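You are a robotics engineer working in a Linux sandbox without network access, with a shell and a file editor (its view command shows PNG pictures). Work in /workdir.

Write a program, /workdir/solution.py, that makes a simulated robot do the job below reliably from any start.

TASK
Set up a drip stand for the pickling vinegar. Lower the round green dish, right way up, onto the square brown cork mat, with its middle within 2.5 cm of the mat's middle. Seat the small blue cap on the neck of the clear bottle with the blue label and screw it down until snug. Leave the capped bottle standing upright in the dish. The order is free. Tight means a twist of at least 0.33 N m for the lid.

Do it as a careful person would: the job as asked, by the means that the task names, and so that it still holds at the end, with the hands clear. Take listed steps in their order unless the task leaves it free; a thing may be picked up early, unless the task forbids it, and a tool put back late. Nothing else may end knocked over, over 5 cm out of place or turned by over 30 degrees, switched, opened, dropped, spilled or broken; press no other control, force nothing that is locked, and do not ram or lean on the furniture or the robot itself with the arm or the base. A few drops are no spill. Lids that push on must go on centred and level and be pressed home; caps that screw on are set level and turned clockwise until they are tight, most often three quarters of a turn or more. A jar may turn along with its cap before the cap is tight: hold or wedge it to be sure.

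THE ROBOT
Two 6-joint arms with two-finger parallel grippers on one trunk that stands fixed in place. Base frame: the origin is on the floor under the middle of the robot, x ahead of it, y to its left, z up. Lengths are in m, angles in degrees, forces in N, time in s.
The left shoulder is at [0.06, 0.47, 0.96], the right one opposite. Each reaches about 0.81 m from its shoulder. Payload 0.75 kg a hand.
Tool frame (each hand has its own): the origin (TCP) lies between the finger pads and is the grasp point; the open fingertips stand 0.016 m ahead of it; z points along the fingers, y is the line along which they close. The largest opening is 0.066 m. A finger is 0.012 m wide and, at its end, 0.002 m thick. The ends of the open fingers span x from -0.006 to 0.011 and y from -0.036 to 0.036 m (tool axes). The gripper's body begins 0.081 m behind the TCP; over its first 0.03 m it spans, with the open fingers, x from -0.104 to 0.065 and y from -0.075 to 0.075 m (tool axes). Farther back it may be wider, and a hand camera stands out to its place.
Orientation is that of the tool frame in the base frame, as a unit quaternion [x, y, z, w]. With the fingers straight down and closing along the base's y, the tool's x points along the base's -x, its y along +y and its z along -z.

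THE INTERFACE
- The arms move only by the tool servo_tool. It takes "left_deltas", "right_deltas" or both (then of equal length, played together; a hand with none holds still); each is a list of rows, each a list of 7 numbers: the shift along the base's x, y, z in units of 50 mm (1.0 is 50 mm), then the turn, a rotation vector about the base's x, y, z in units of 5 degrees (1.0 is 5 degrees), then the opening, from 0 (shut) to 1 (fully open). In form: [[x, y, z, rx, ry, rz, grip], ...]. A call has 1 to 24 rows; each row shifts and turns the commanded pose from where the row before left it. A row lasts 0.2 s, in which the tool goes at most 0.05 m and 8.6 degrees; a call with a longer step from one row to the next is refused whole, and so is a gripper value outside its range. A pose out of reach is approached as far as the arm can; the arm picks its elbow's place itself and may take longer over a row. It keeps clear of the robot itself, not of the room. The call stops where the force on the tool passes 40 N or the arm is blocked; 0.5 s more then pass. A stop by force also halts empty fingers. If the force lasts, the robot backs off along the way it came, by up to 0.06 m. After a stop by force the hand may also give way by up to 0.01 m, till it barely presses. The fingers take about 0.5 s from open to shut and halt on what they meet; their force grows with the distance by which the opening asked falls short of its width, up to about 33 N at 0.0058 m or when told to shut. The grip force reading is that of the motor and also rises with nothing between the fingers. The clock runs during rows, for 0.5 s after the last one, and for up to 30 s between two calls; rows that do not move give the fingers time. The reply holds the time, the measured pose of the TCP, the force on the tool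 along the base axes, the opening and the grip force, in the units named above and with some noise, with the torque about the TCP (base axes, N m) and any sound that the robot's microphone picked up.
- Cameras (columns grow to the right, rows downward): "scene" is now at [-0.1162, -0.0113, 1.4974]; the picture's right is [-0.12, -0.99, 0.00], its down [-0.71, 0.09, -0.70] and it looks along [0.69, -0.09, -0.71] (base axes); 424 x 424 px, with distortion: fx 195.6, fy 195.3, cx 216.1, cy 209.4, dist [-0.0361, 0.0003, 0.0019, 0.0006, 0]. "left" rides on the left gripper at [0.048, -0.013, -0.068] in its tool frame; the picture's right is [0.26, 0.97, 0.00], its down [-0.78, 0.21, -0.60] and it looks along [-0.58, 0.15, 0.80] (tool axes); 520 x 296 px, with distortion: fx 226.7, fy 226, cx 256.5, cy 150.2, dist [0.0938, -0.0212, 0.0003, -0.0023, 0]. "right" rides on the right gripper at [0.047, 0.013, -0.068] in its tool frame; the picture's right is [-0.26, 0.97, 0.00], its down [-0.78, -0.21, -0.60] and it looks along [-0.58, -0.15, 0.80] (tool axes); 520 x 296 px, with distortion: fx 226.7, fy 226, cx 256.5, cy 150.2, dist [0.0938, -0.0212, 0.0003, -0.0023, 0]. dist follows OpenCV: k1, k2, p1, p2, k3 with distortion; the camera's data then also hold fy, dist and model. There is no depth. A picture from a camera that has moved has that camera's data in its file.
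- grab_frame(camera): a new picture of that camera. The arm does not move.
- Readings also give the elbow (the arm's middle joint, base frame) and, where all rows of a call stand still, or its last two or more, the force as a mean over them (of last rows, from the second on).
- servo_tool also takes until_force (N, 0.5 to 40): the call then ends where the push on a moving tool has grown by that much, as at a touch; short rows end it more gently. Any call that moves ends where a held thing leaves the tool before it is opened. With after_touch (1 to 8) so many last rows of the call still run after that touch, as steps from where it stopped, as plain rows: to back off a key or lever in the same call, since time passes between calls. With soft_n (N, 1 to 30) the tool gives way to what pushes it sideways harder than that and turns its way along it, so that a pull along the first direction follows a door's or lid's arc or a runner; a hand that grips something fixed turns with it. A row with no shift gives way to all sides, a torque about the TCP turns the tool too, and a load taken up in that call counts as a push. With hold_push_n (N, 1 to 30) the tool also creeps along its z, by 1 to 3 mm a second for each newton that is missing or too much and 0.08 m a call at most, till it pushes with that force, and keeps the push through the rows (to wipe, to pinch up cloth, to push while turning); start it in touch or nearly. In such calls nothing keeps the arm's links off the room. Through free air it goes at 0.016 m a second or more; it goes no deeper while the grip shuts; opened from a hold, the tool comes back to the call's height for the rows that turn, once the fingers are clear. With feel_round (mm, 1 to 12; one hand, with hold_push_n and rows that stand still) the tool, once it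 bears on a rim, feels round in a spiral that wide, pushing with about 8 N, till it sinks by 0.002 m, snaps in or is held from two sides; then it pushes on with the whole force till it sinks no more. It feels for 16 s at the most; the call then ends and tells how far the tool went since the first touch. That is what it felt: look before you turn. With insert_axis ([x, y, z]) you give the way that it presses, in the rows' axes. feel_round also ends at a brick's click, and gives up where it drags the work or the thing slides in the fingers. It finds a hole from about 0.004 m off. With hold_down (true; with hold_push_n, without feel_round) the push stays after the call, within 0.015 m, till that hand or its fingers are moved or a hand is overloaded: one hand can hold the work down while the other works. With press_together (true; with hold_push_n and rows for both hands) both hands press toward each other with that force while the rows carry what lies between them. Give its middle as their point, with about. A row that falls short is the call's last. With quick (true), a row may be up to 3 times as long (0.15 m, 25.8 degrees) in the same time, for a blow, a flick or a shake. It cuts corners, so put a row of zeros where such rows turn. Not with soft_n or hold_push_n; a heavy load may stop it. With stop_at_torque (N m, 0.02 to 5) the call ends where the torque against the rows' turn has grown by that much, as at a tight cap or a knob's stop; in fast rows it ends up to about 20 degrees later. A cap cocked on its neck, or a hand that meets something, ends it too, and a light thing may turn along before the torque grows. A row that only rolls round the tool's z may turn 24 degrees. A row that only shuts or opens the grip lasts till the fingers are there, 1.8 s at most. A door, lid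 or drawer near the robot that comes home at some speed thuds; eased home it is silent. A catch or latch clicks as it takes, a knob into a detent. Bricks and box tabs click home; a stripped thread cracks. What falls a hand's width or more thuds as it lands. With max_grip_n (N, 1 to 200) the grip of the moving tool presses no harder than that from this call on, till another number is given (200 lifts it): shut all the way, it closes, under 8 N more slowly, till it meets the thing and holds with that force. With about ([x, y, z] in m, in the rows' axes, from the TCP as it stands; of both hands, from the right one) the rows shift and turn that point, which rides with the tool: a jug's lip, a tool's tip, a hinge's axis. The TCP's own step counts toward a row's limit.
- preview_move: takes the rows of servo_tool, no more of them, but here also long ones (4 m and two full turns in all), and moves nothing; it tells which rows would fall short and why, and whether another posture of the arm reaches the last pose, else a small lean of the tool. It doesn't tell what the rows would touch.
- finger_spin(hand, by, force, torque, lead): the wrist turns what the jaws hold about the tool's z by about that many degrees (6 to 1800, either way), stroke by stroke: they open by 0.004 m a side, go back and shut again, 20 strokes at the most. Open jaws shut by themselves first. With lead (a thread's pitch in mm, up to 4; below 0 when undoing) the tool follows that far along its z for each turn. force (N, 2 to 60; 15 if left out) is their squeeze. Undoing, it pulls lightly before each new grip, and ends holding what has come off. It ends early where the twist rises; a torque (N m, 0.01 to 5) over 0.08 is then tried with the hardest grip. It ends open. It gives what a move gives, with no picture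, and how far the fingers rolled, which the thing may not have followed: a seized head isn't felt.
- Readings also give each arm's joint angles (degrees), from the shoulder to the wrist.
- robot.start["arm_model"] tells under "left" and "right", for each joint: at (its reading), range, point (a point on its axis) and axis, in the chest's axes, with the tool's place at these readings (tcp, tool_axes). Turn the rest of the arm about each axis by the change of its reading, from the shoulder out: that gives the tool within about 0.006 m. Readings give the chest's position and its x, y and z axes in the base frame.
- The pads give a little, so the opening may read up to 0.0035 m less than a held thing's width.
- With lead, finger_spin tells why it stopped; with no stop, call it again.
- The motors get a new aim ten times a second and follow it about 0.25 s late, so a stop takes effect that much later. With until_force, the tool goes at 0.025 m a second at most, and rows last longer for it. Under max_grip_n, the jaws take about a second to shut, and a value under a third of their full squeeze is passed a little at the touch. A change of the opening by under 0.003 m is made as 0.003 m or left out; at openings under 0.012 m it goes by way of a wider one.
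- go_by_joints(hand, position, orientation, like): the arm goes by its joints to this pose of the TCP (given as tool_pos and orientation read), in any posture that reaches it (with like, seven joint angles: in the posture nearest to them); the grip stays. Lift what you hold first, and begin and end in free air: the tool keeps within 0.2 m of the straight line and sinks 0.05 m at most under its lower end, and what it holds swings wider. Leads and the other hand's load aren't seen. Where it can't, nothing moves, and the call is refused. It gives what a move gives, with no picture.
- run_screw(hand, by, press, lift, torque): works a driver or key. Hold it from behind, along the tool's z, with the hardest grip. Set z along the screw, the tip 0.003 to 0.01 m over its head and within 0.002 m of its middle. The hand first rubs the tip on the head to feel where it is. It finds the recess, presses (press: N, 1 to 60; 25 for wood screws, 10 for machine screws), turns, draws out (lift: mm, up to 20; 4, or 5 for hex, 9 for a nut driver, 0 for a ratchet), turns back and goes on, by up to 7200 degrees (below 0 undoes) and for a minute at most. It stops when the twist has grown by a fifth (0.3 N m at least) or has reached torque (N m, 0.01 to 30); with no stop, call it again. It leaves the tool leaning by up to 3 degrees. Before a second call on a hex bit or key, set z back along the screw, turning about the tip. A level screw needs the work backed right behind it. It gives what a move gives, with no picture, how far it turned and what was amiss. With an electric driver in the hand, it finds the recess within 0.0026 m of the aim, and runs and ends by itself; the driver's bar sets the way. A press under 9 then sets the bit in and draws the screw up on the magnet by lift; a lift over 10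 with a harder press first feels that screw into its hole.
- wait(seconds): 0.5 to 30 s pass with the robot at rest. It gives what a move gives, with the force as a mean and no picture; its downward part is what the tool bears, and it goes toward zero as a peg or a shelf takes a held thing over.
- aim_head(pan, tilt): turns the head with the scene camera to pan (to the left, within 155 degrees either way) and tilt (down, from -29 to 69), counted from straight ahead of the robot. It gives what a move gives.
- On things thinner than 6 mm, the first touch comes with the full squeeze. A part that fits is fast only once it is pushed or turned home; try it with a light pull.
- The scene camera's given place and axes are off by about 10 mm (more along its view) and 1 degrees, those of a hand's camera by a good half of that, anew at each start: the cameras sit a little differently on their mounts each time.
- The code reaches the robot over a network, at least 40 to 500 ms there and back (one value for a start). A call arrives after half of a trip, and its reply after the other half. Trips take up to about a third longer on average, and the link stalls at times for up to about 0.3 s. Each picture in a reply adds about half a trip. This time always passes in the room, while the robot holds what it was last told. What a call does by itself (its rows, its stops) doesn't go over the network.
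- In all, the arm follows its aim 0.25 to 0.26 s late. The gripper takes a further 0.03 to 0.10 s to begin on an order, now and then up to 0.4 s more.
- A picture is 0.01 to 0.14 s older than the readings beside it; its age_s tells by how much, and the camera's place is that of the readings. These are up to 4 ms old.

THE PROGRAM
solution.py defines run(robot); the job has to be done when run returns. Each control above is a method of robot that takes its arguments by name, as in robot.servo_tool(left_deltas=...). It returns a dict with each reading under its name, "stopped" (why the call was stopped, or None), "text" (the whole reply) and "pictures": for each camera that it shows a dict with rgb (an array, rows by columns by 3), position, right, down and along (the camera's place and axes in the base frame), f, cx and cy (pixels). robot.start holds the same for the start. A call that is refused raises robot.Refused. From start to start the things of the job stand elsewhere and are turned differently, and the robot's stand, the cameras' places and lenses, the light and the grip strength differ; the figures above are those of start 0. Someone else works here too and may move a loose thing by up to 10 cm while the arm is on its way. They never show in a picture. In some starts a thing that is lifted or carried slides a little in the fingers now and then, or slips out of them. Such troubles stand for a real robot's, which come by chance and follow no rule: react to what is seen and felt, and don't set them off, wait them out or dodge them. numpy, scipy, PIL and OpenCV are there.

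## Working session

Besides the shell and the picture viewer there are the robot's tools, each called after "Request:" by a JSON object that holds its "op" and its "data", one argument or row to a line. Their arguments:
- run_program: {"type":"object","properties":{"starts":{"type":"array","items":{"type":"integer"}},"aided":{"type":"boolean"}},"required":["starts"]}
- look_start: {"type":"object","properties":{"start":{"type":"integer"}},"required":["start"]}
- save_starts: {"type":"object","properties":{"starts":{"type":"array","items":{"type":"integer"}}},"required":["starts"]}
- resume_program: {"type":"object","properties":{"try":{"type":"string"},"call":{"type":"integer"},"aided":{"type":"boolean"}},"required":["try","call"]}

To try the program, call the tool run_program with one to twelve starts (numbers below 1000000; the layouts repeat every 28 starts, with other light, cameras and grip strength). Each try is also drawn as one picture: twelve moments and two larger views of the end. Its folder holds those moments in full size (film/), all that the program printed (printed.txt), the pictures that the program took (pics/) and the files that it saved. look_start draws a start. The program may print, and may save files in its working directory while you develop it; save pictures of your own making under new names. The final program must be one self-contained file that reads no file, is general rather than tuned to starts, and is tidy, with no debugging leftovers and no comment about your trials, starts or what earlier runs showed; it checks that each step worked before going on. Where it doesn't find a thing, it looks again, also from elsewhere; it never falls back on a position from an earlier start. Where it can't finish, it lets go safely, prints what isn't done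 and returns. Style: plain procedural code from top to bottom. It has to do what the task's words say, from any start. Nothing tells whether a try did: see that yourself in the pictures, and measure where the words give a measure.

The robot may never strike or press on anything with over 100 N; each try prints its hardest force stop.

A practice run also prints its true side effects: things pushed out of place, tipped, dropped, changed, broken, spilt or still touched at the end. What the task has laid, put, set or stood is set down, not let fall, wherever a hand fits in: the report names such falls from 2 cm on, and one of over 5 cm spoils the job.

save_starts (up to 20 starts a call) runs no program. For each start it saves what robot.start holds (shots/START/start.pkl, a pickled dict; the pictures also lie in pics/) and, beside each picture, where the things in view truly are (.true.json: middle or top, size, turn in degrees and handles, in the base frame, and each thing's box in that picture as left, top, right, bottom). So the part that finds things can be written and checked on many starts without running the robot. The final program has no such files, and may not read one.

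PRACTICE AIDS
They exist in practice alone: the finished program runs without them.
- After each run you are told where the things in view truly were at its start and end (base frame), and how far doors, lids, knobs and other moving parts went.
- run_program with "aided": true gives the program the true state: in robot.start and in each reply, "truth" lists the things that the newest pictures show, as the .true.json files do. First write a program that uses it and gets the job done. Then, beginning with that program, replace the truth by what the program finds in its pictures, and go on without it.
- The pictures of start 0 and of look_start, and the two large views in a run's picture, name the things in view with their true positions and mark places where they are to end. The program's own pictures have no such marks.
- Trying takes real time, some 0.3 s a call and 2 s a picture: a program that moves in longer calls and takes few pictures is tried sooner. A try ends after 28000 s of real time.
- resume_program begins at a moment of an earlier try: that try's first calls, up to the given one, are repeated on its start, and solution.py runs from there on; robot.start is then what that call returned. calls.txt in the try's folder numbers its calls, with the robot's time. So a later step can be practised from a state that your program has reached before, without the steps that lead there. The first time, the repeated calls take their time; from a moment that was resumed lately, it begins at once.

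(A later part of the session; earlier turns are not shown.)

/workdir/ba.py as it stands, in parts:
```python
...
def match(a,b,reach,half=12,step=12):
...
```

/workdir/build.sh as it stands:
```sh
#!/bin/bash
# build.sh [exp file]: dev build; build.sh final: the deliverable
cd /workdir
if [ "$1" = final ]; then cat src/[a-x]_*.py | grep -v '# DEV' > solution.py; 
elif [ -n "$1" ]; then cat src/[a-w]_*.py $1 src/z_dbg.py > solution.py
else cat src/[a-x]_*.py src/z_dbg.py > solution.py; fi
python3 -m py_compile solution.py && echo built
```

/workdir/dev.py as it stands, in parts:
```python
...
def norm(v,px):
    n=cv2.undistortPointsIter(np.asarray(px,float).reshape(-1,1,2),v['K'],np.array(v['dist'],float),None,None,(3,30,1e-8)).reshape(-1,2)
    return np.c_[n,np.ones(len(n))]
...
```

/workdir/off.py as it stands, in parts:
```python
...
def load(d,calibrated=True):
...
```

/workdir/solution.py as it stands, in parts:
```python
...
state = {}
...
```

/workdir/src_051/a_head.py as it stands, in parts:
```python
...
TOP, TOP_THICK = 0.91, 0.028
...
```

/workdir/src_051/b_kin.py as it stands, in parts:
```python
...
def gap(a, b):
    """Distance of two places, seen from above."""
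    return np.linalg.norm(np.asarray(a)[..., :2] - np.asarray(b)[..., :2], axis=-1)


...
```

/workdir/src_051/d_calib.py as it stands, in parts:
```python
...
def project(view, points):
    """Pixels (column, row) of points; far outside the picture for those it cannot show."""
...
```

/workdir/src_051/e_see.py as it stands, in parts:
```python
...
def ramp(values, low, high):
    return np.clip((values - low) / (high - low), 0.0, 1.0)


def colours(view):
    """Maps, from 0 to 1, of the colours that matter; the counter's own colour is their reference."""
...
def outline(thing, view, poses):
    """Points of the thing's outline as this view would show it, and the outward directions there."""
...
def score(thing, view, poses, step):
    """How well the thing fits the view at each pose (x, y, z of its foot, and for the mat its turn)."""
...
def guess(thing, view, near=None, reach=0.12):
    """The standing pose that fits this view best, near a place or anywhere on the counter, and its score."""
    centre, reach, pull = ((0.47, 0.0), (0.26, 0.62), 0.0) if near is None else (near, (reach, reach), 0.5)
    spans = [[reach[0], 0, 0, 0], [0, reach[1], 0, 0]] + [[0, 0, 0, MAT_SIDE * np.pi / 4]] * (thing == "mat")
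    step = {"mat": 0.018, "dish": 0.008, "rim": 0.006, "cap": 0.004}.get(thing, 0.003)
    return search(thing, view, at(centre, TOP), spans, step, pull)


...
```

View /workdir/end051.png

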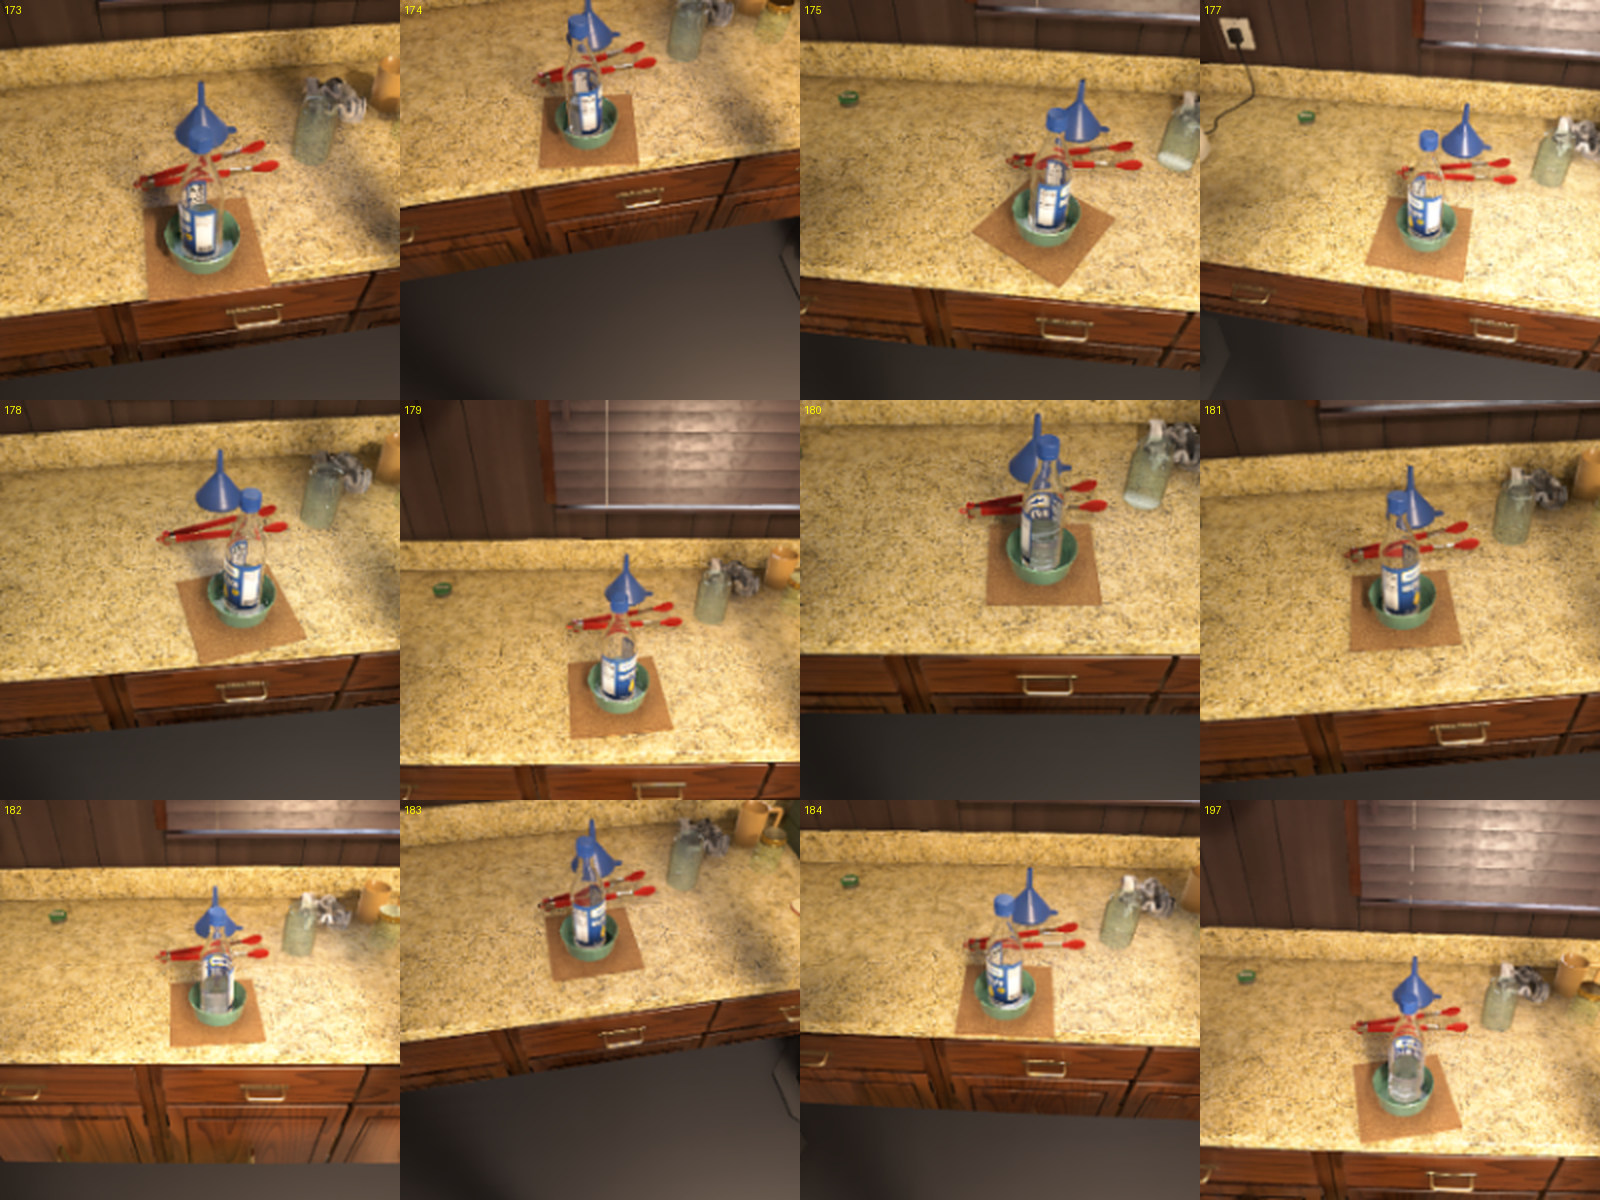

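View /workdir/runs/051_start175/film.png

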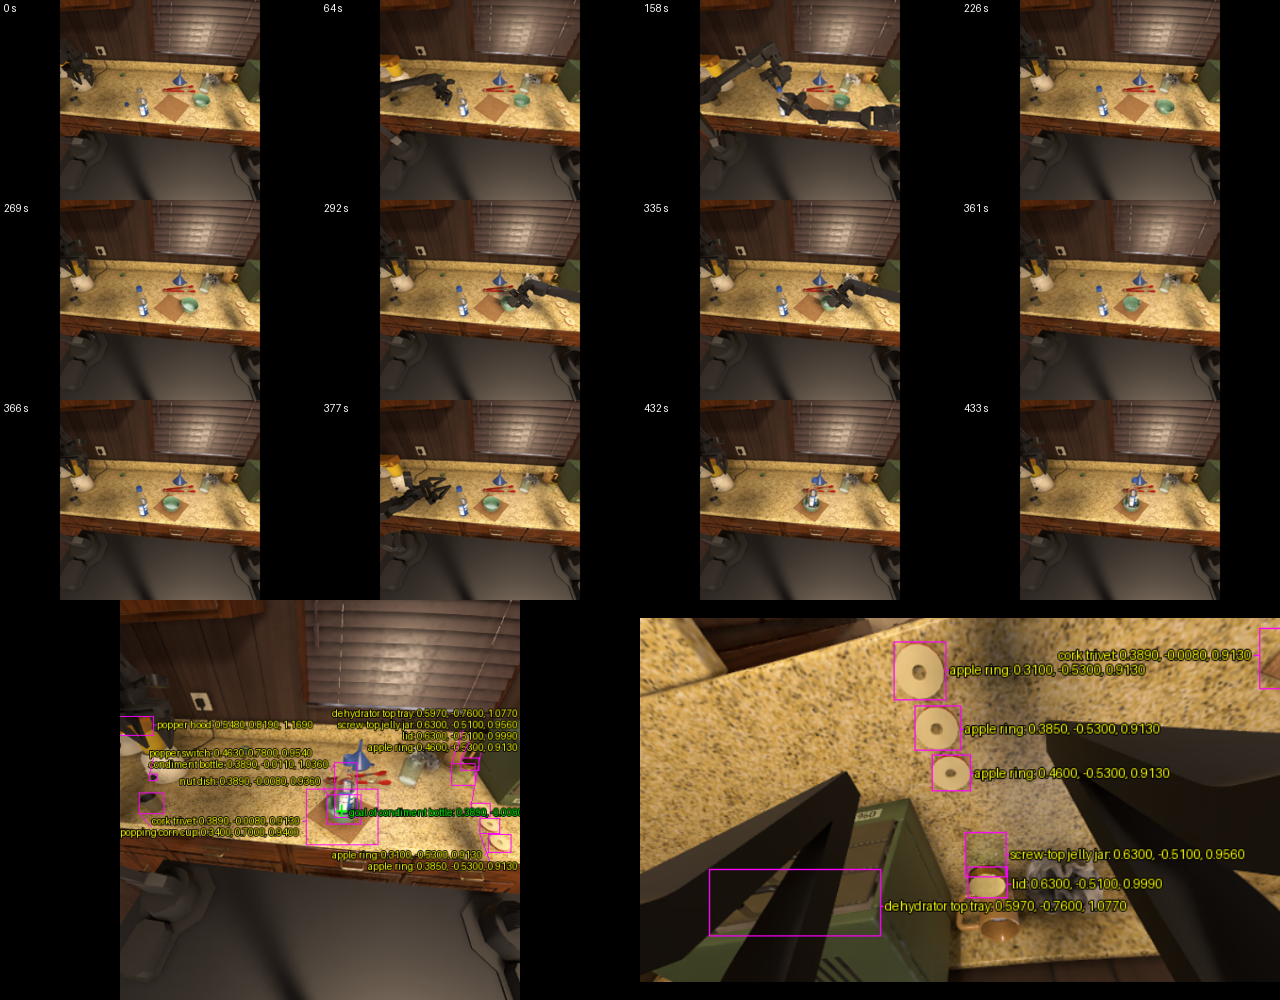

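View /workdir/runs/051_start173/film.png

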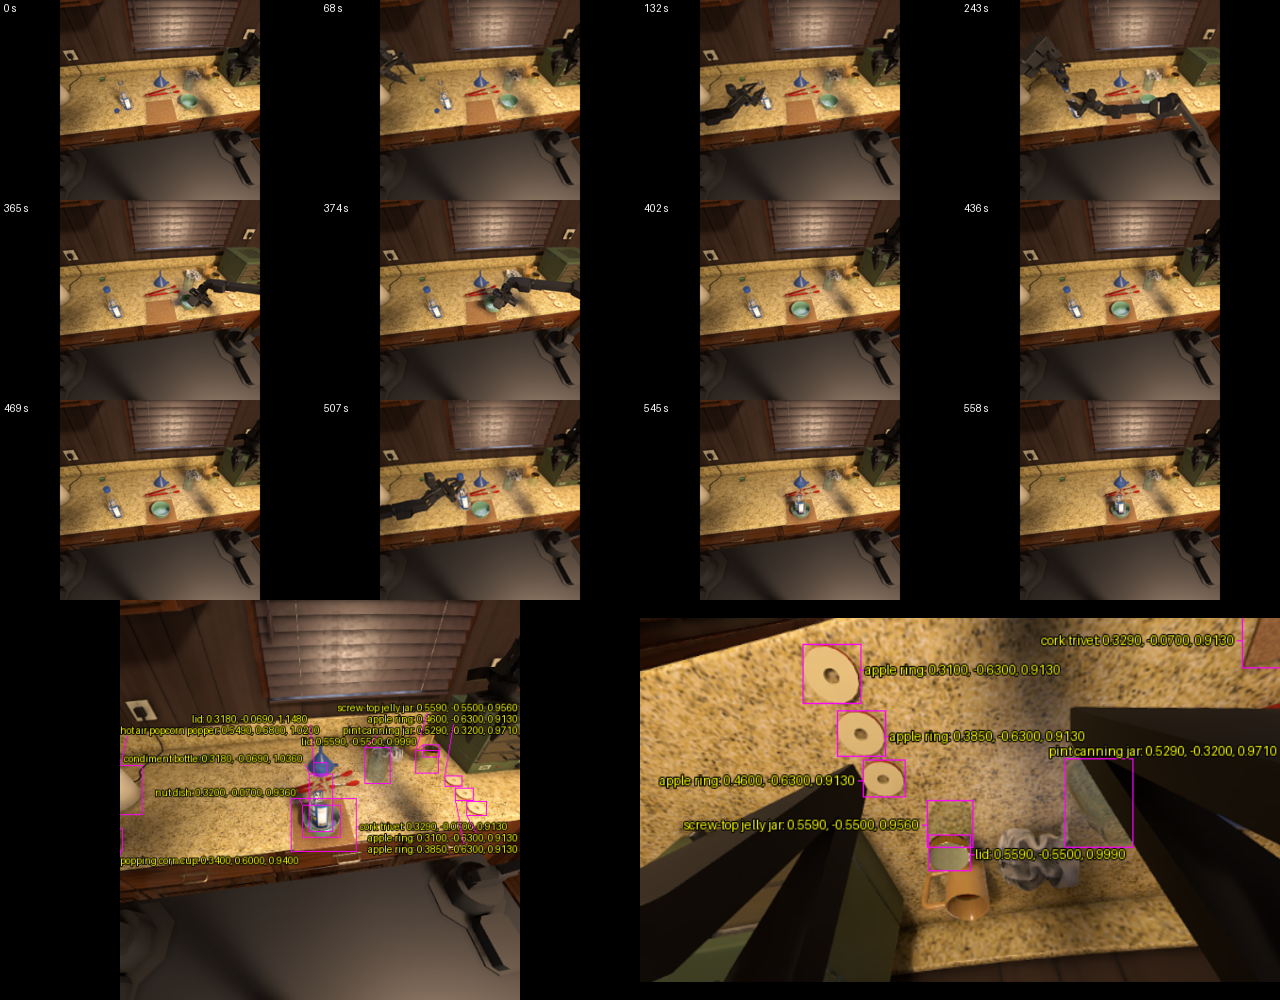

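```bash
cd /workdir; python3 - <<'E'
import itertools
L=[l.split() for l in open('runs/051_start173/calls.txt')]
L=[(int(l[0]),float(l[1]),l[3]) for l in L if 395<=float(l[1])<=500]
s=[]
for k,g in itertools.groupby(L,key=lambda x:x[2]):
    g=list(g); s.append(f"{k[:5]}x{len(g)}@{g[0][0]}/{g[0][1]:.0f}")
print(' '.join(s))
E
ls runs/051_start173/pics | grep png | tail -48 | tr '\n' ' '
```

```text
servox2@282/398 grab_x5@284/400 servox1@289/408 grab_x1@290/408 servox1@291/414 grab_x1@292/414 servox3@293/416 grab_x1@296/418 servox8@297/420 grab_x3@305/435 servox1@308/441 grab_x1@309/441 servox1@310/447 grab_x1@311/447 servox3@312/449 grab_x1@315/451 servox8@316/453 grab_x3@324/468 servox1@327/474 grab_x1@328/474 servox1@329/480 grab_x1@330/480 servox3@331/482 grab_x1@334/485 servox4@335/486 grab_x1@339/490 servox1@340/492 grab_x1@341/492 servox1@342/493 grab_x1@343/494 servox1@344/495 grab_x1@345/495 servox1@346/496 grab_x1@347/497 servox1@348/498 grab_x1@349/498
286_scene.png 288_scene.png 290_scene.png 292_scene.png 294_scene.png 296_scene.png 298_scene.png 300_scene.png 302_scene.png 317_scene.png 318_scene.png 319_scene.png 320_scene.png 321_scene.png 323_scene.png 325_scene.png 329_left.png 338_scene.png 339_scene.png 340_scene.png 342_scene.png 344_scene.png 348_left.png 357_scene.png 358_scene.png 359_scene.png 361_scene.png 363_scene.png 367_left.png 372_left.png 374_left.png 376_left.png 378_left.png 380_left.png 382_left.png 384_left.png 386_left.png 388_left.png 390_left.png 393_left.png 395_left.png 397_left.png 399_left.png 401_scene.png 422_scene.png 423_scene.png 424_scene.png 427_right.png 
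```

```bash
cd /workdir; python3 - <<'E'
import cv2, numpy as np
names='329_left 348_left 367_left 372_left'.split()
ims=[]
for n in names:
    im=cv2.imread(f'runs/051_start173/pics/{n}.png')[::-1,::-1].copy(); im=cv2.resize(im,None,fx=1.5,fy=1.5,interpolation=cv2.INTER_CUBIC)
    cv2.putText(im,n,(3,16),0,0.55,(0,255,255),1); ims.append(im)
cv2.imwrite('v173.png',np.vstack([np.hstack(ims[i:i+2]) for i in (0,2)]))
E
for n in 329 348 367; do head -c 200 runs/051_start173/pics/${n}_left.json; echo; done
grep -h "see head left" runs/04[23]_*/notes.txt runs/03[138]_*/notes.txt | grep -o "fit [-0-9.]*" | sort | uniq -c | head -30
```

```text
{"position": [0.2296, 0.2799, 1.0577], "right": [0.7207, 0.6319, -0.2851], "down": [-0.348, 0.6855, 0.6395], "along": [0.5995, -0.3617, 0.714], "f": 226.7, "cx": 256.5, "cy": 150.2, "fy": 226.0, "dist
{"position": [0.2301, 0.2792, 1.0578], "right": [0.7201, 0.6318, -0.2867], "down": [-0.3463, 0.6853, 0.6408], "along": [0.6013, -0.3621, 0.7122], "f": 226.7, "cx": 256.5, "cy": 150.2, "fy": 226.0, "di
{"position": [0.231, 0.279, 1.0556], "right": [0.7201, 0.6329, -0.2844], "down": [-0.3492, 0.6848, 0.6395], "along": [0.5996, -0.3612, 0.7141], "f": 226.7, "cx": 256.5, "cy": 150.2, "fy": 226.0, "dist
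      1 fit 0.16
      1 fit 0.19
      1 fit 0.20
      4 fit 0.21
      1 fit 0.23
      3 fit 0.24
      4 fit 0.25
      3 fit 0.26
      3 fit 0.27
      2 fit 0.28
      2 fit 0.29
     11 fit 0.30
      3 fit 0.31
      5 fit 0.32
      2 fit 0.33
      1 fit 0.36
      3 fit 0.40
      2 fit 0.43
      3 fit 0.44
      1 fit 0.45
      5 fit 0.47
      4 fit 0.48
      4 fit 0.49
      9 fit 0.50
      7 fit 0.51
      7 fit 0.52
      2 fit 0.53
      4 fit 0.54
      3 fit 0.55
      3 fit 0.56
```

View /workdir/v173.png

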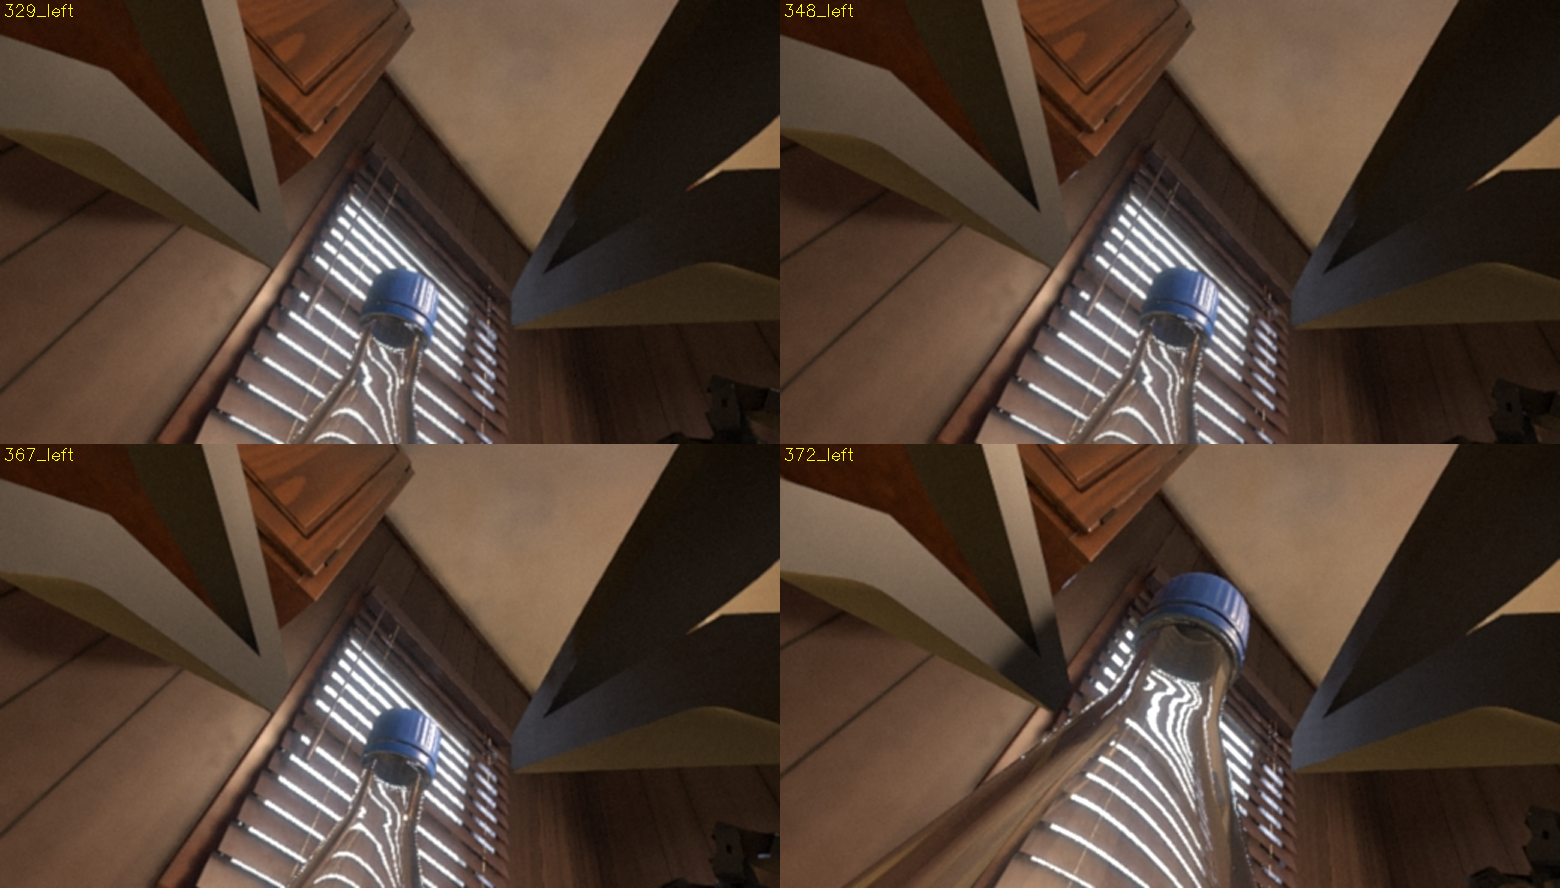

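```bash
cd /workdir; ./build.sh; grep -n "see head\|see ring\|> take_bottle" runs/043_start150/notes.txt | cut -c1-140
```

```text
built
15:[55] > take_bottle right open bottle
18:[65] see ring right [0.292 0.151 0.91 ] fit 0.76
19:[73] see ring right [0.293  0.1513 0.91  ] fit 0.89
24:[81] see ring left [0.2947 0.1517 0.91  ] fit 0.93
83:[215] > take_bottle left capped bottle
86:[224] see head left [0.293  0.1503 0.91  ] fit 0.40
87:[231] see head left [0.295  0.1493 0.91  ] fit 0.55
```

Request:
{"op": "run_program", "data": {
  "starts": [173]
}}

```text
start 173: the program ran to its end; ended at 477 s after 341 calls; force stops 0; side effects: none; picture: runs/052_start173/film.png
truly, at the start (base frame, m): nut dish middle [0.368, -0.274, 0.93], turned 82.0 degrees; cork trivet middle [0.329, -0.07, 0.913], turned -90.0 degrees; condiment bottle middle [0.391, 0.142, 1.026], turned -158.0 degrees; nut dish top [0.368, -0.274, 0.914], turned 82.0 degrees; popping corn cup middle [0.34, 0.6, 0.94], turned -90.0 degrees; apple ring middle [0.31, -0.63, 0.913], turned -90.0 degrees; apple ring middle [0.385, -0.63, 0.913], turned -90.0 degrees; lid middle [0.559, -0.55, 0.999], turned -90.0 degrees; apple ring middle [0.46, -0.63, 0.913], turned -90.0 degrees; pint canning jar middle [0.529, -0.32, 0.971], turned -90.0 degrees; screw-top jelly jar middle [0.559, -0.55, 0.956], turned -90.0 degrees; lid middle [0.37, 0.22, 0.919], turned -90.0 degrees; hot air popcorn popper middle [0.549, 0.68, 1.02], turned -90.0 degrees; syrup pitcher middle [0.679, -0.573, 0.96], turned -90.0 degrees; jar cabinet right drawer middle [0.462, 0.374, 0.755], slid to 0.0 (shut 0.0, open 0.368); crumpled cloth middle [0.679, -0.418, 0.942], turned -90.0 degrees
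truly, at the end (base frame, m): nut dish middle [0.319, -0.069, 0.936], turned 111.0 degrees; cork trivet middle [0.329, -0.07, 0.913], turned -90.0 degrees; condiment bottle middle [0.319, -0.072, 1.036], turned -178.0 degrees; popping corn cup middle [0.34, 0.6, 0.94], turned -90.0 degrees; lid middle [0.559, -0.55, 0.999], turned -90.0 degrees; apple ring middle [0.31, -0.63, 0.913], turned -90.0 degrees; apple ring middle [0.385, -0.63, 0.913], turned -90.0 degrees; pint canning jar middle [0.529, -0.32, 0.971], turned -90.0 degrees; apple ring middle [0.46, -0.63, 0.913], turned -90.0 degrees; screw-top jelly jar middle [0.559, -0.55, 0.956], turned -90.0 degrees; hot air popcorn popper middle [0.549, 0.68, 1.02], turned -90.0 degrees; lid middle [0.319, -0.072, 1.147], turned 104.0 degrees
truly, parts that move: jar cabinet right drawer slides from 0 (shut) to 368 (open) mm: 0 at the start, 0 to 0 on the way, 0 at the end; popper switch turns from 0 (shut) to 60 (open) degrees: 0 at the start, 0 to 0 on the way, 0 at the end; popper hood turns from 0 (shut) to 100 (open) degrees: -0 at the start, -0 to -0 on the way, -0 at the end; blind slat turns from 0 (shut) to 72 (open) degrees: 0 at the start, 0 to 0 on the way, 0 at the end; blind slat turns from 0 (shut) to 72 (open) degrees: 0 at the start, 0 to 0 on the way, 0 at the end; blind slat turns from 0 (shut) to 72 (open) degrees: 0 at the start, 0 to 0 on the way, 0 at the end; blind slat turns from 0 (shut) to 72 (open) degrees: 0 at the start, 0 to 0 on the way, 0 at the end; blind slat turns from 0 (shut) to 72 (open) degrees: 0 at the start, 0 to 0 on the way, 0 at the end
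Done: the capped bottle stands in the dish on the mat.
```

```bash
cd /workdir; cp final_051.py solution.py; grep "see head\|see ring" runs/052_start173/notes.txt | cut -c1-100
cat > t72.py <<'E'
exec(open('off.py').read())
import re
from multiprocessing import Pool
def one(d):
    try: L,views=load(d)
    except Exception as e: return []
    s=pickle.load(open(d+'/state.pkl','rb')); byc={v['call']:v for v in views}; out=[]; stage=None; k=0
    for l in open(d+'/notes.txt'):
        m=re.match(r'\[(\d+)\] > (\w+)',l)
        if m and m[2] in('take_bottle','seat_cap','take_cap','retake_capped_bottle','carry'): stage=m[2]; k=0
        m=re.match(r'\[(\d+)\] see (head|ring|cap) (left|right) \[([^\]]*)\] fit ([-\d.]+)',l)
        if m and int(m[1]) in byc:
            v=byc[int(m[1])]; v={a:b for a,b in v.items() if a not in('reply','truth','grain','colours')}
            out.append(dict(run=os.path.basename(d),thing=m[2],stage=stage,k=k,pos=np.array(m[4].split(),float),fit=float(m[5]),view=v,balance=state['balance'],seen={'mat':s['seen'].get('mat')})); k+=1
    return out
if __name__=='__main__':
    rows=[os.path.dirname(d) for d in sorted(glob.glob('runs/*/log.pkl'))]
    rows=[d for d in rows if os.path.exists(d+'/state.pkl') and int(os.path.basename(d)[:3]) in (28,29,31,33,36,42,43,52)]
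    with Pool(4) as P: R=sum(P.map(one,rows),[])
    pickle.dump(R,open('necks.pkl','wb'))
    import collections
    G=collections.defaultdict(list)
    for r in R: G[(r['thing'],r['stage'],r['view']['camera'],min(r['k'],1))].append(r['fit'])
    for k,v in sorted(G.items(),key=str): print(k,len(v),np.round(np.percentile(v,[0,5,25,50]),2))
E
python3 t72.py; nproc
```

```text
[81] see ring left [0.3887 0.142  0.91  ] fit 0.32
[86] see ring left [0.3863 0.143  0.91  ] fit 0.44
[146] see ring right [0.3247 0.2007 0.91  ] fit 0.77
[152] see ring right [0.325  0.2013 0.91  ] fit 0.88
[160] see ring left [0.3247 0.2017 0.91  ] fit 0.88
[282] see head left [0.325  0.1977 0.91  ] fit 0.20
[287] see head left [0.324  0.1987 0.91  ] fit 0.48
('cap', 'take_cap', 'left', 0) 98 [0.5  0.64 0.75 0.79]
('cap', 'take_cap', 'left', 1) 98 [0.53 0.59 0.68 0.75]
('head', 'take_bottle', 'left', 0) 68 [0.16 0.2  0.26 0.3 ]
('head', 'take_bottle', 'left', 1) 55 [0.44 0.47 0.5  0.52]
('ring', 'seat_cap', 'left', 0) 60 [0.81 0.83 0.88 0.89]
('ring', 'seat_cap', 'left', 1) 64 [0.8  0.82 0.86 0.88]
('ring', 'take_bottle', 'left', 0) 64 [0.27 0.3  0.34 0.37]
('ring', 'take_bottle', 'left', 1) 64 [0.41 0.45 0.49 0.54]
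('ring', 'take_bottle', 'right', 0) 60 [0.67 0.72 0.75 0.78]
('ring', 'take_bottle', 'right', 1) 61 [0.77 0.81 0.84 0.87]
2
```

```bash
cd /workdir; cat > t73.py <<'E'
exec(open('off.py').read())
import json, collections
from multiprocessing import Pool
R=pickle.load(open('necks.pkl','rb'))
base=[r for r in R if r['run']=='052_start173' and r['thing']=='head' and r['k']==0][0]
for n in (329,348,367):
    j=json.load(open(f'runs/051_start173/pics/{n}_left.json')); v=dict(base['view'])
    ax=Rotation.from_matrix(np.column_stack([j['right'],j['down'],j['along']])).as_matrix()
    v['axes']=v['axes']@v['given'][1].T@ax; v['rgb']=cv2.imread(f'runs/051_start173/pics/{n}_left.png')[:,:,::-1].copy()
    r=dict(base,run=f'051_{n}',view=v); state['balance']=r['balance']; state['seen']={}
    v['colours']={'blue':ramp(np.log((v['rgb'][...,2]*r['balance']['left'][2]+8.)/(v['rgb'][...,1]*r['balance']['left'][1]+8.)).astype(np.float32),0.1,0.45)}
    r['pos']=guess('head',v,base['pos'],0.03)[0][:3]; del v['colours']; R.append(r)
def maps(r):
    v=r['view']; red,green,blue=np.moveaxis(np.log(v['rgb'].astype(np.float32)*r['balance'][v['camera']]+8.0),-1,0)
    bg,br=blue-green,blue-red
    return {'now':ramp(bg,-0.15,0.25),'bg-.15..45':ramp(bg,-0.15,0.45),'bg0...4':ramp(bg,0.0,0.4),'bg-.05...35':ramp(bg,-0.05,0.35),
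            'br-.3..6':ramp(br,-0.3,0.6),'br-.1..6':ramp(br,-0.1,0.6),'br0..7':ramp(br,0.0,0.7),'br-.4..8':ramp(br,-0.4,0.8)}
def one(r):
    state['seen']={}; v=r['view']; out={}
    g=np.stack(np.meshgrid(np.arange(-.12,.121,.003),np.arange(-.12,.121,.003)),-1).reshape(-1,2); far=np.linalg.norm(g,axis=1)>0.03
    poses=np.c_[g[far]+r['pos'][:2],np.full(far.sum(),r['pos'][2]),np.zeros(far.sum())]
    for name,m in maps(r).items():
        v['colours']={'blue':m}
        p,f=guess(r['thing'],v,r['pos'],0.012)
        out[name]=(f,gap(p,r['pos'])*1000,score(r['thing'],v,poses,0.0005).max() if r['stage']=='take_bottle' and r['k']==0 else 0)
    del v['colours']
    return out
if __name__=='__main__':
    with Pool(2) as P: O=P.map(one,R)
    G=collections.defaultdict(list)
    for r,o in zip(R,O): G[(r['thing'],r['stage'],r['view']['camera'],min(r['k'],1))].append(o)
    for k,v in sorted(G.items(),key=str):
        print(k,len(v))
        for name in v[0]:
            a=np.array([o[name] for o in v]); print(f"   {name:12s} fit min/5/50 {np.round(np.percentile(a[:,0],[0,5,50]),2)} shift 50/max {np.round(np.percentile(a[:,1],[50,100]),1)}", f"false 50/max {np.round(np.percentile(a[:,2],[50,100]),2)}" if a[:,2].any() else '')
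    for r,o in zip(R[-3:],O[-3:]): print(r['run'],r['pos'],{k:round(float(x[0]),2) for k,x in o.items()})
E
time python3 t73.py
```

```text
('cap', 'take_cap', 'left', 0) 98
   now          fit min/5/50 [0.5  0.64 0.79] shift 50/max [0.  0.4] 
   bg-.15..45   fit min/5/50 [0.4  0.52 0.66] shift 50/max [0.  0.6] 
   bg0...4      fit min/5/50 [0.38 0.48 0.68] shift 50/max [0.  2.2] 
   bg-.05...35  fit min/5/50 [0.42 0.54 0.74] shift 50/max [0. 1.] 
   br-.3..6     fit min/5/50 [0.41 0.51 0.66] shift 50/max [0.  0.6] 
   br-.1..6     fit min/5/50 [0.37 0.46 0.63] shift 50/max [0.4 4. ] 
   br0..7       fit min/5/50 [0.33 0.42 0.55] shift 50/max [0.4 4.4] 
   br-.4..8     fit min/5/50 [0.37 0.43 0.58] shift 50/max [0.  0.6] 
('cap', 'take_cap', 'left', 1) 98
   now          fit min/5/50 [0.52 0.59 0.75] shift 50/max [0.  0.6] 
   bg-.15..45   fit min/5/50 [0.44 0.49 0.65] shift 50/max [0.  1.4] 
   bg0...4      fit min/5/50 [0.41 0.49 0.67] shift 50/max [0.  1.4] 
   bg-.05...35  fit min/5/50 [0.44 0.57 0.72] shift 50/max [0.  1.4] 
   br-.3..6     fit min/5/50 [0.42 0.47 0.64] shift 50/max [0.  1.4] 
   br-.1..6     fit min/5/50 [0.39 0.47 0.63] shift 50/max [0.4 1.4] 
   br0..7       fit min/5/50 [0.29 0.4  0.57] shift 50/max [0.4 1.4] 
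   br-.4..8     fit min/5/50 [0.38 0.43 0.57] shift 50/max [0.  1.3] 
('head', 'take_bottle', 'left', 0) 71
   now          fit min/5/50 [0.16 0.2  0.3 ] shift 50/max [ 0.  10.3] false 50/max [0.12 0.18]
   bg-.15..45   fit min/5/50 [0.11 0.15 0.24] shift 50/max [ 0.3 10.3] false 50/max [0.08 0.14]
   bg0...4      fit min/5/50 [0.09 0.22 0.31] shift 50/max [0.3 9.8] false 50/max [0.07 0.21]
   bg-.05...35  fit min/5/50 [0.12 0.23 0.31] shift 50/max [ 0.3 10.3] false 50/max [0.09 0.2 ]
   br-.3..6     fit min/5/50 [0.13 0.18 0.27] shift 50/max [ 0.3 10.2] false 50/max [0.1  0.17]
   br-.1..6     fit min/5/50 [0.1  0.21 0.31] shift 50/max [0.7 9.8] false 50/max [0.08 0.21]
   br0..7       fit min/5/50 [0.06 0.17 0.29] shift 50/max [0.7 9.7] false 50/max [0.06 0.22]
   br-.4..8     fit min/5/50 [0.11 0.13 0.22] shift 50/max [ 0.3 10.4] false 50/max [0.09 0.13]
('head', 'take_bottle', 'left', 1) 55
   now          fit min/5/50 [0.44 0.47 0.52] shift 50/max [0.  0.5] 
   bg-.15..45   fit min/5/50 [0.36 0.39 0.42] shift 50/max [0.  0.5] 
   bg0...4      fit min/5/50 [0.38 0.4  0.47] shift 50/max [0.3 0.7] 
   bg-.05...35  fit min/5/50 [0.43 0.45 0.5 ] shift 50/max [0.3 0.5] 
   br-.3..6     fit min/5/50 [0.37 0.4  0.44] shift 50/max [0.3 0.5] 
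   br-.1..6     fit min/5/50 [0.35 0.37 0.43] shift 50/max [0.5 0.9] 
   br0..7       fit min/5/50 [0.27 0.28 0.36] shift 50/max [0.5 0.9] 
   br-.4..8     fit min/5/50 [0.31 0.33 0.36] shift 50/max [0.3 0.7] 
('ring', 'seat_cap', 'left', 0) 60
   now          fit min/5/50 [0.81 0.83 0.89] shift 50/max [0.  0.3] 
   bg-.15..45   fit min/5/50 [0.54 0.57 0.63] shift 50/max [0.  0.5] 
   bg0...4      fit min/5/50 [0.26 0.47 0.59] shift 50/max [ 0.  17.5] 
   bg-.05...35  fit min/5/50 [0.57 0.63 0.72] shift 50/max [0.  0.5] 
   br-.3..6     fit min/5/50 [0.51 0.54 0.6 ] shift 50/max [0.  0.5] 
   br-.1..6     fit min/5/50 [0.22 0.41 0.51] shift 50/max [ 0.  16.6] 
   br0..7       fit min/5/50 [0.18 0.25 0.37] shift 50/max [ 0.3 17.2] 
   br-.4..8     fit min/5/50 [0.45 0.48 0.52] shift 50/max [0.  0.5] 
('ring', 'seat_cap', 'left', 1) 64
   now          fit min/5/50 [0.79 0.82 0.89] shift 50/max [0.  0.3] 
   bg-.15..45   fit min/5/50 [0.54 0.56 0.62] shift 50/max [0.  0.3] 
   bg0...4      fit min/5/50 [0.45 0.49 0.58] shift 50/max [0.  0.3] 
   bg-.05...35  fit min/5/50 [0.57 0.61 0.7 ] shift 50/max [0.  0.3] 
   br-.3..6     fit min/5/50 [0.5  0.52 0.6 ] shift 50/max [0.  0.3] 
   br-.1..6     fit min/5/50 [0.23 0.39 0.49] shift 50/max [ 0. 17.] 
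   br0..7       fit min/5/50 [0.17 0.26 0.35] shift 50/max [ 0.3 17.2] 
   br-.4..8     fit min/5/50 [0.45 0.46 0.52] shift 50/max [0.  0.3] 
('ring', 'take_bottle', 'left', 0) 64
   now          fit min/5/50 [0.27 0.3  0.37] shift 50/max [0.  0.5] false 50/max [0.19 0.27]
   bg-.15..45   fit min/5/50 [0.21 0.24 0.33] shift 50/max [0.5 3.1] false 50/max [0.13 0.18]
   bg0...4      fit min/5/50 [0.3  0.35 0.49] shift 50/max [0.7 3.1] false 50/max [0.09 0.15]
   bg-.05...35  fit min/5/50 [0.32 0.36 0.48] shift 50/max [0.6 2.5] false 50/max [0.13 0.19]
   br-.3..6     fit min/5/50 [0.24 0.3  0.4 ] shift 50/max [0.7 3.1] false 50/max [0.16 0.26]
   br-.1..6     fit min/5/50 [0.31 0.38 0.51] shift 50/max [0.7 3.1] false 50/max [0.16 0.22]
   br0..7       fit min/5/50 [0.28 0.37 0.5 ] shift 50/max [1.1 2.9] false 50/max [0.09 0.15]
   br-.4..8     fit min/5/50 [0.18 0.23 0.31] shift 50/max [0.7 3.1] false 50/max [0.14 0.19]
('ring', 'take_bottle', 'left', 1) 64
   now          fit min/5/50 [0.41 0.45 0.54] shift 50/max [0.  0.5] 
   bg-.15..45   fit min/5/50 [0.31 0.38 0.43] shift 50/max [0.3 1. ] 
   bg0...4      fit min/5/50 [0.4  0.47 0.52] shift 50/max [0.4 0.7] 
   bg-.05...35  fit min/5/50 [0.42 0.5  0.56] shift 50/max [0.3 0.7] 
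   br-.3..6     fit min/5/50 [0.39 0.43 0.5 ] shift 50/max [0.3 1.1] 
   br-.1..6     fit min/5/50 [0.45 0.48 0.53] shift 50/max [0.3 1.5] 
   br0..7       fit min/5/50 [0.36 0.39 0.46] shift 50/max [0.3 1. ] 
   br-.4..8     fit min/5/50 [0.3  0.35 0.4 ] shift 50/max [0.3 1.1] 
('ring', 'take_bottle', 'right', 0) 60
   now          fit min/5/50 [0.67 0.72 0.78] shift 50/max [0.  0.5] false 50/max [0.25 0.36]
   bg-.15..45   fit min/5/50 [0.5  0.59 0.65] shift 50/max [0.7 1.9] false 50/max [0.2  0.31]
   bg0...4      fit min/5/50 [0.47 0.6  0.68] shift 50/max [0.7 1.7] false 50/max [0.21 0.33]
   bg-.05...35  fit min/5/50 [0.57 0.68 0.74] shift 50/max [0.5 1.7] false 50/max [0.22 0.35]
   br-.3..6     fit min/5/50 [0.61 0.65 0.72] shift 50/max [0.7 1.7] false 50/max [0.21 0.31]
   br-.1..6     fit min/5/50 [0.57 0.63 0.71] shift 50/max [0.7 1.7] false 50/max [0.21 0.32]
   br0..7       fit min/5/50 [0.47 0.54 0.63] shift 50/max [0.9 1.7] false 50/max [0.2  0.31]
   br-.4..8     fit min/5/50 [0.5  0.54 0.61] shift 50/max [0.7 1.9] false 50/max [0.18 0.27]
('ring', 'take_bottle', 'right', 1) 61
   now          fit min/5/50 [0.77 0.81 0.87] shift 50/max [0.  0.5] 
   bg-.15..45   fit min/5/50 [0.58 0.59 0.66] shift 50/max [0.  0.7] 
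   bg0...4      fit min/5/50 [0.5  0.52 0.65] shift 50/max [0.  1.2] 
   bg-.05...35  fit min/5/50 [0.62 0.64 0.75] shift 50/max [0.  0.7] 
   br-.3..6     fit min/5/50 [0.59 0.61 0.69] shift 50/max [0.  0.9] 
   br-.1..6     fit min/5/50 [0.49 0.53 0.63] shift 50/max [0.  1.2] 
   br0..7       fit min/5/50 [0.36 0.4  0.5 ] shift 50/max [0.  1.2] 
   br-.4..8     fit min/5/50 [0.5  0.51 0.57] shift 50/max [0.3 1.2] 
051_329 [0.33   0.1954 0.91  ] {'now': 0.18, 'bg-.15..45': 0.17, 'bg0...4': 0.25, 'bg-.05...35': 0.24, 'br-.3..6': 0.21, 'br-.1..6': 0.27, 'br0..7': 0.27, 'br-.4..8': 0.16}
051_348 [0.3297 0.1957 0.91  ] {'now': 0.19, 'bg-.15..45': 0.18, 'bg0...4': 0.26, 'bg-.05...35': 0.24, 'br-.3..6': 0.21, 'br-.1..6': 0.27, 'br0..7': 0.28, 'br-.4..8': 0.17}
051_367 [0.3267 0.198  0.91  ] {'now': 0.22, 'bg-.15..45': 0.19, 'bg0...4': 0.28, 'bg-.05...35': 0.27, 'br-.3..6': 0.22, 'br-.1..6': 0.28, 'br0..7': 0.28, 'br-.4..8': 0.17}
real	0m58.365s
user	1m25.983s
sys	0m24.706s
```

```bash
cd /workdir; cat > t74.py <<'E'
exec(open('t73.py').read().split("def one(r)")[0])
state['seen']={}; ims=[]
for r in R[-3:]:
    v=r['view']; state['balance']=r['balance']
    for dx,dy in ((0,0),(-0.004,0.003),(0.003,0.001),(-0.001,-0.002)):
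        p,f=guess('head',v,r['pos']+[dx,dy,0]); print(r['run'],np.round((p[:2]-r['pos'][:2])*1000),round(float(f),2),end=' | ')
    print()
    g=np.stack(np.meshgrid(np.arange(-.12,.121,.003),np.arange(-.12,.121,.003)),-1).reshape(-1,2)
    poses=np.c_[g+r['pos'][:2],np.full(len(g),TOP),np.zeros(len(g))]; sc=score('head',v,poses,0.003)-0.5*np.linalg.norm(g,axis=1)
    far=np.linalg.norm(g,axis=1)>0.025; k=np.argmax(np.where(far,sc,-9)); print('  coarse near %.2f far %.2f at'%(sc[~far].max(),sc[k]),g[k])
    im=np.hstack([v['rgb'][:,:,::-1],np.repeat((colours(v)['blue']*255).astype(np.uint8)[...,None],3,2)]).copy()
    for P,c in ((np.r_[r['pos'],0],(0,255,0)),(poses[k],(0,0,255))):
        for o in (0,520):
            for q in project(v,outline('head',v,P[None])[0][0]): cv2.circle(im,(int(q[0])+o,int(q[1])),1,c,-1)
    ims.append(im[::-1,::-1])
cv2.imwrite('v173.png',cv2.resize(np.vstack(ims[:2]),None,fx=1.4,fy=1.4))
E
python3 t74.py
```

```text
051_329 [-60. -22.] 0.18 | 051_329 [-60. -22.] 0.18 | 051_329 [-60. -22.] 0.18 | 051_329 [-0. -0.] 0.18 | 
  coarse near 0.21 far 0.21 at [-0.06  -0.021]
051_348 [0. 0.] 0.19 | 051_348 [-0.  0.] 0.19 | 051_348 [-61. -22.] 0.19 | 051_348 [-0. -0.] 0.19 | 
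  coarse near 0.22 far 0.20 at [-0.06  -0.021]
051_367 [ 0. -0.] 0.22 | 051_367 [-0. -0.] 0.22 | 051_367 [ 0. -0.] 0.22 | 051_367 [-58. -24.] 0.19 | 
  coarse near 0.24 far 0.23 at [-0.057 -0.024]
```

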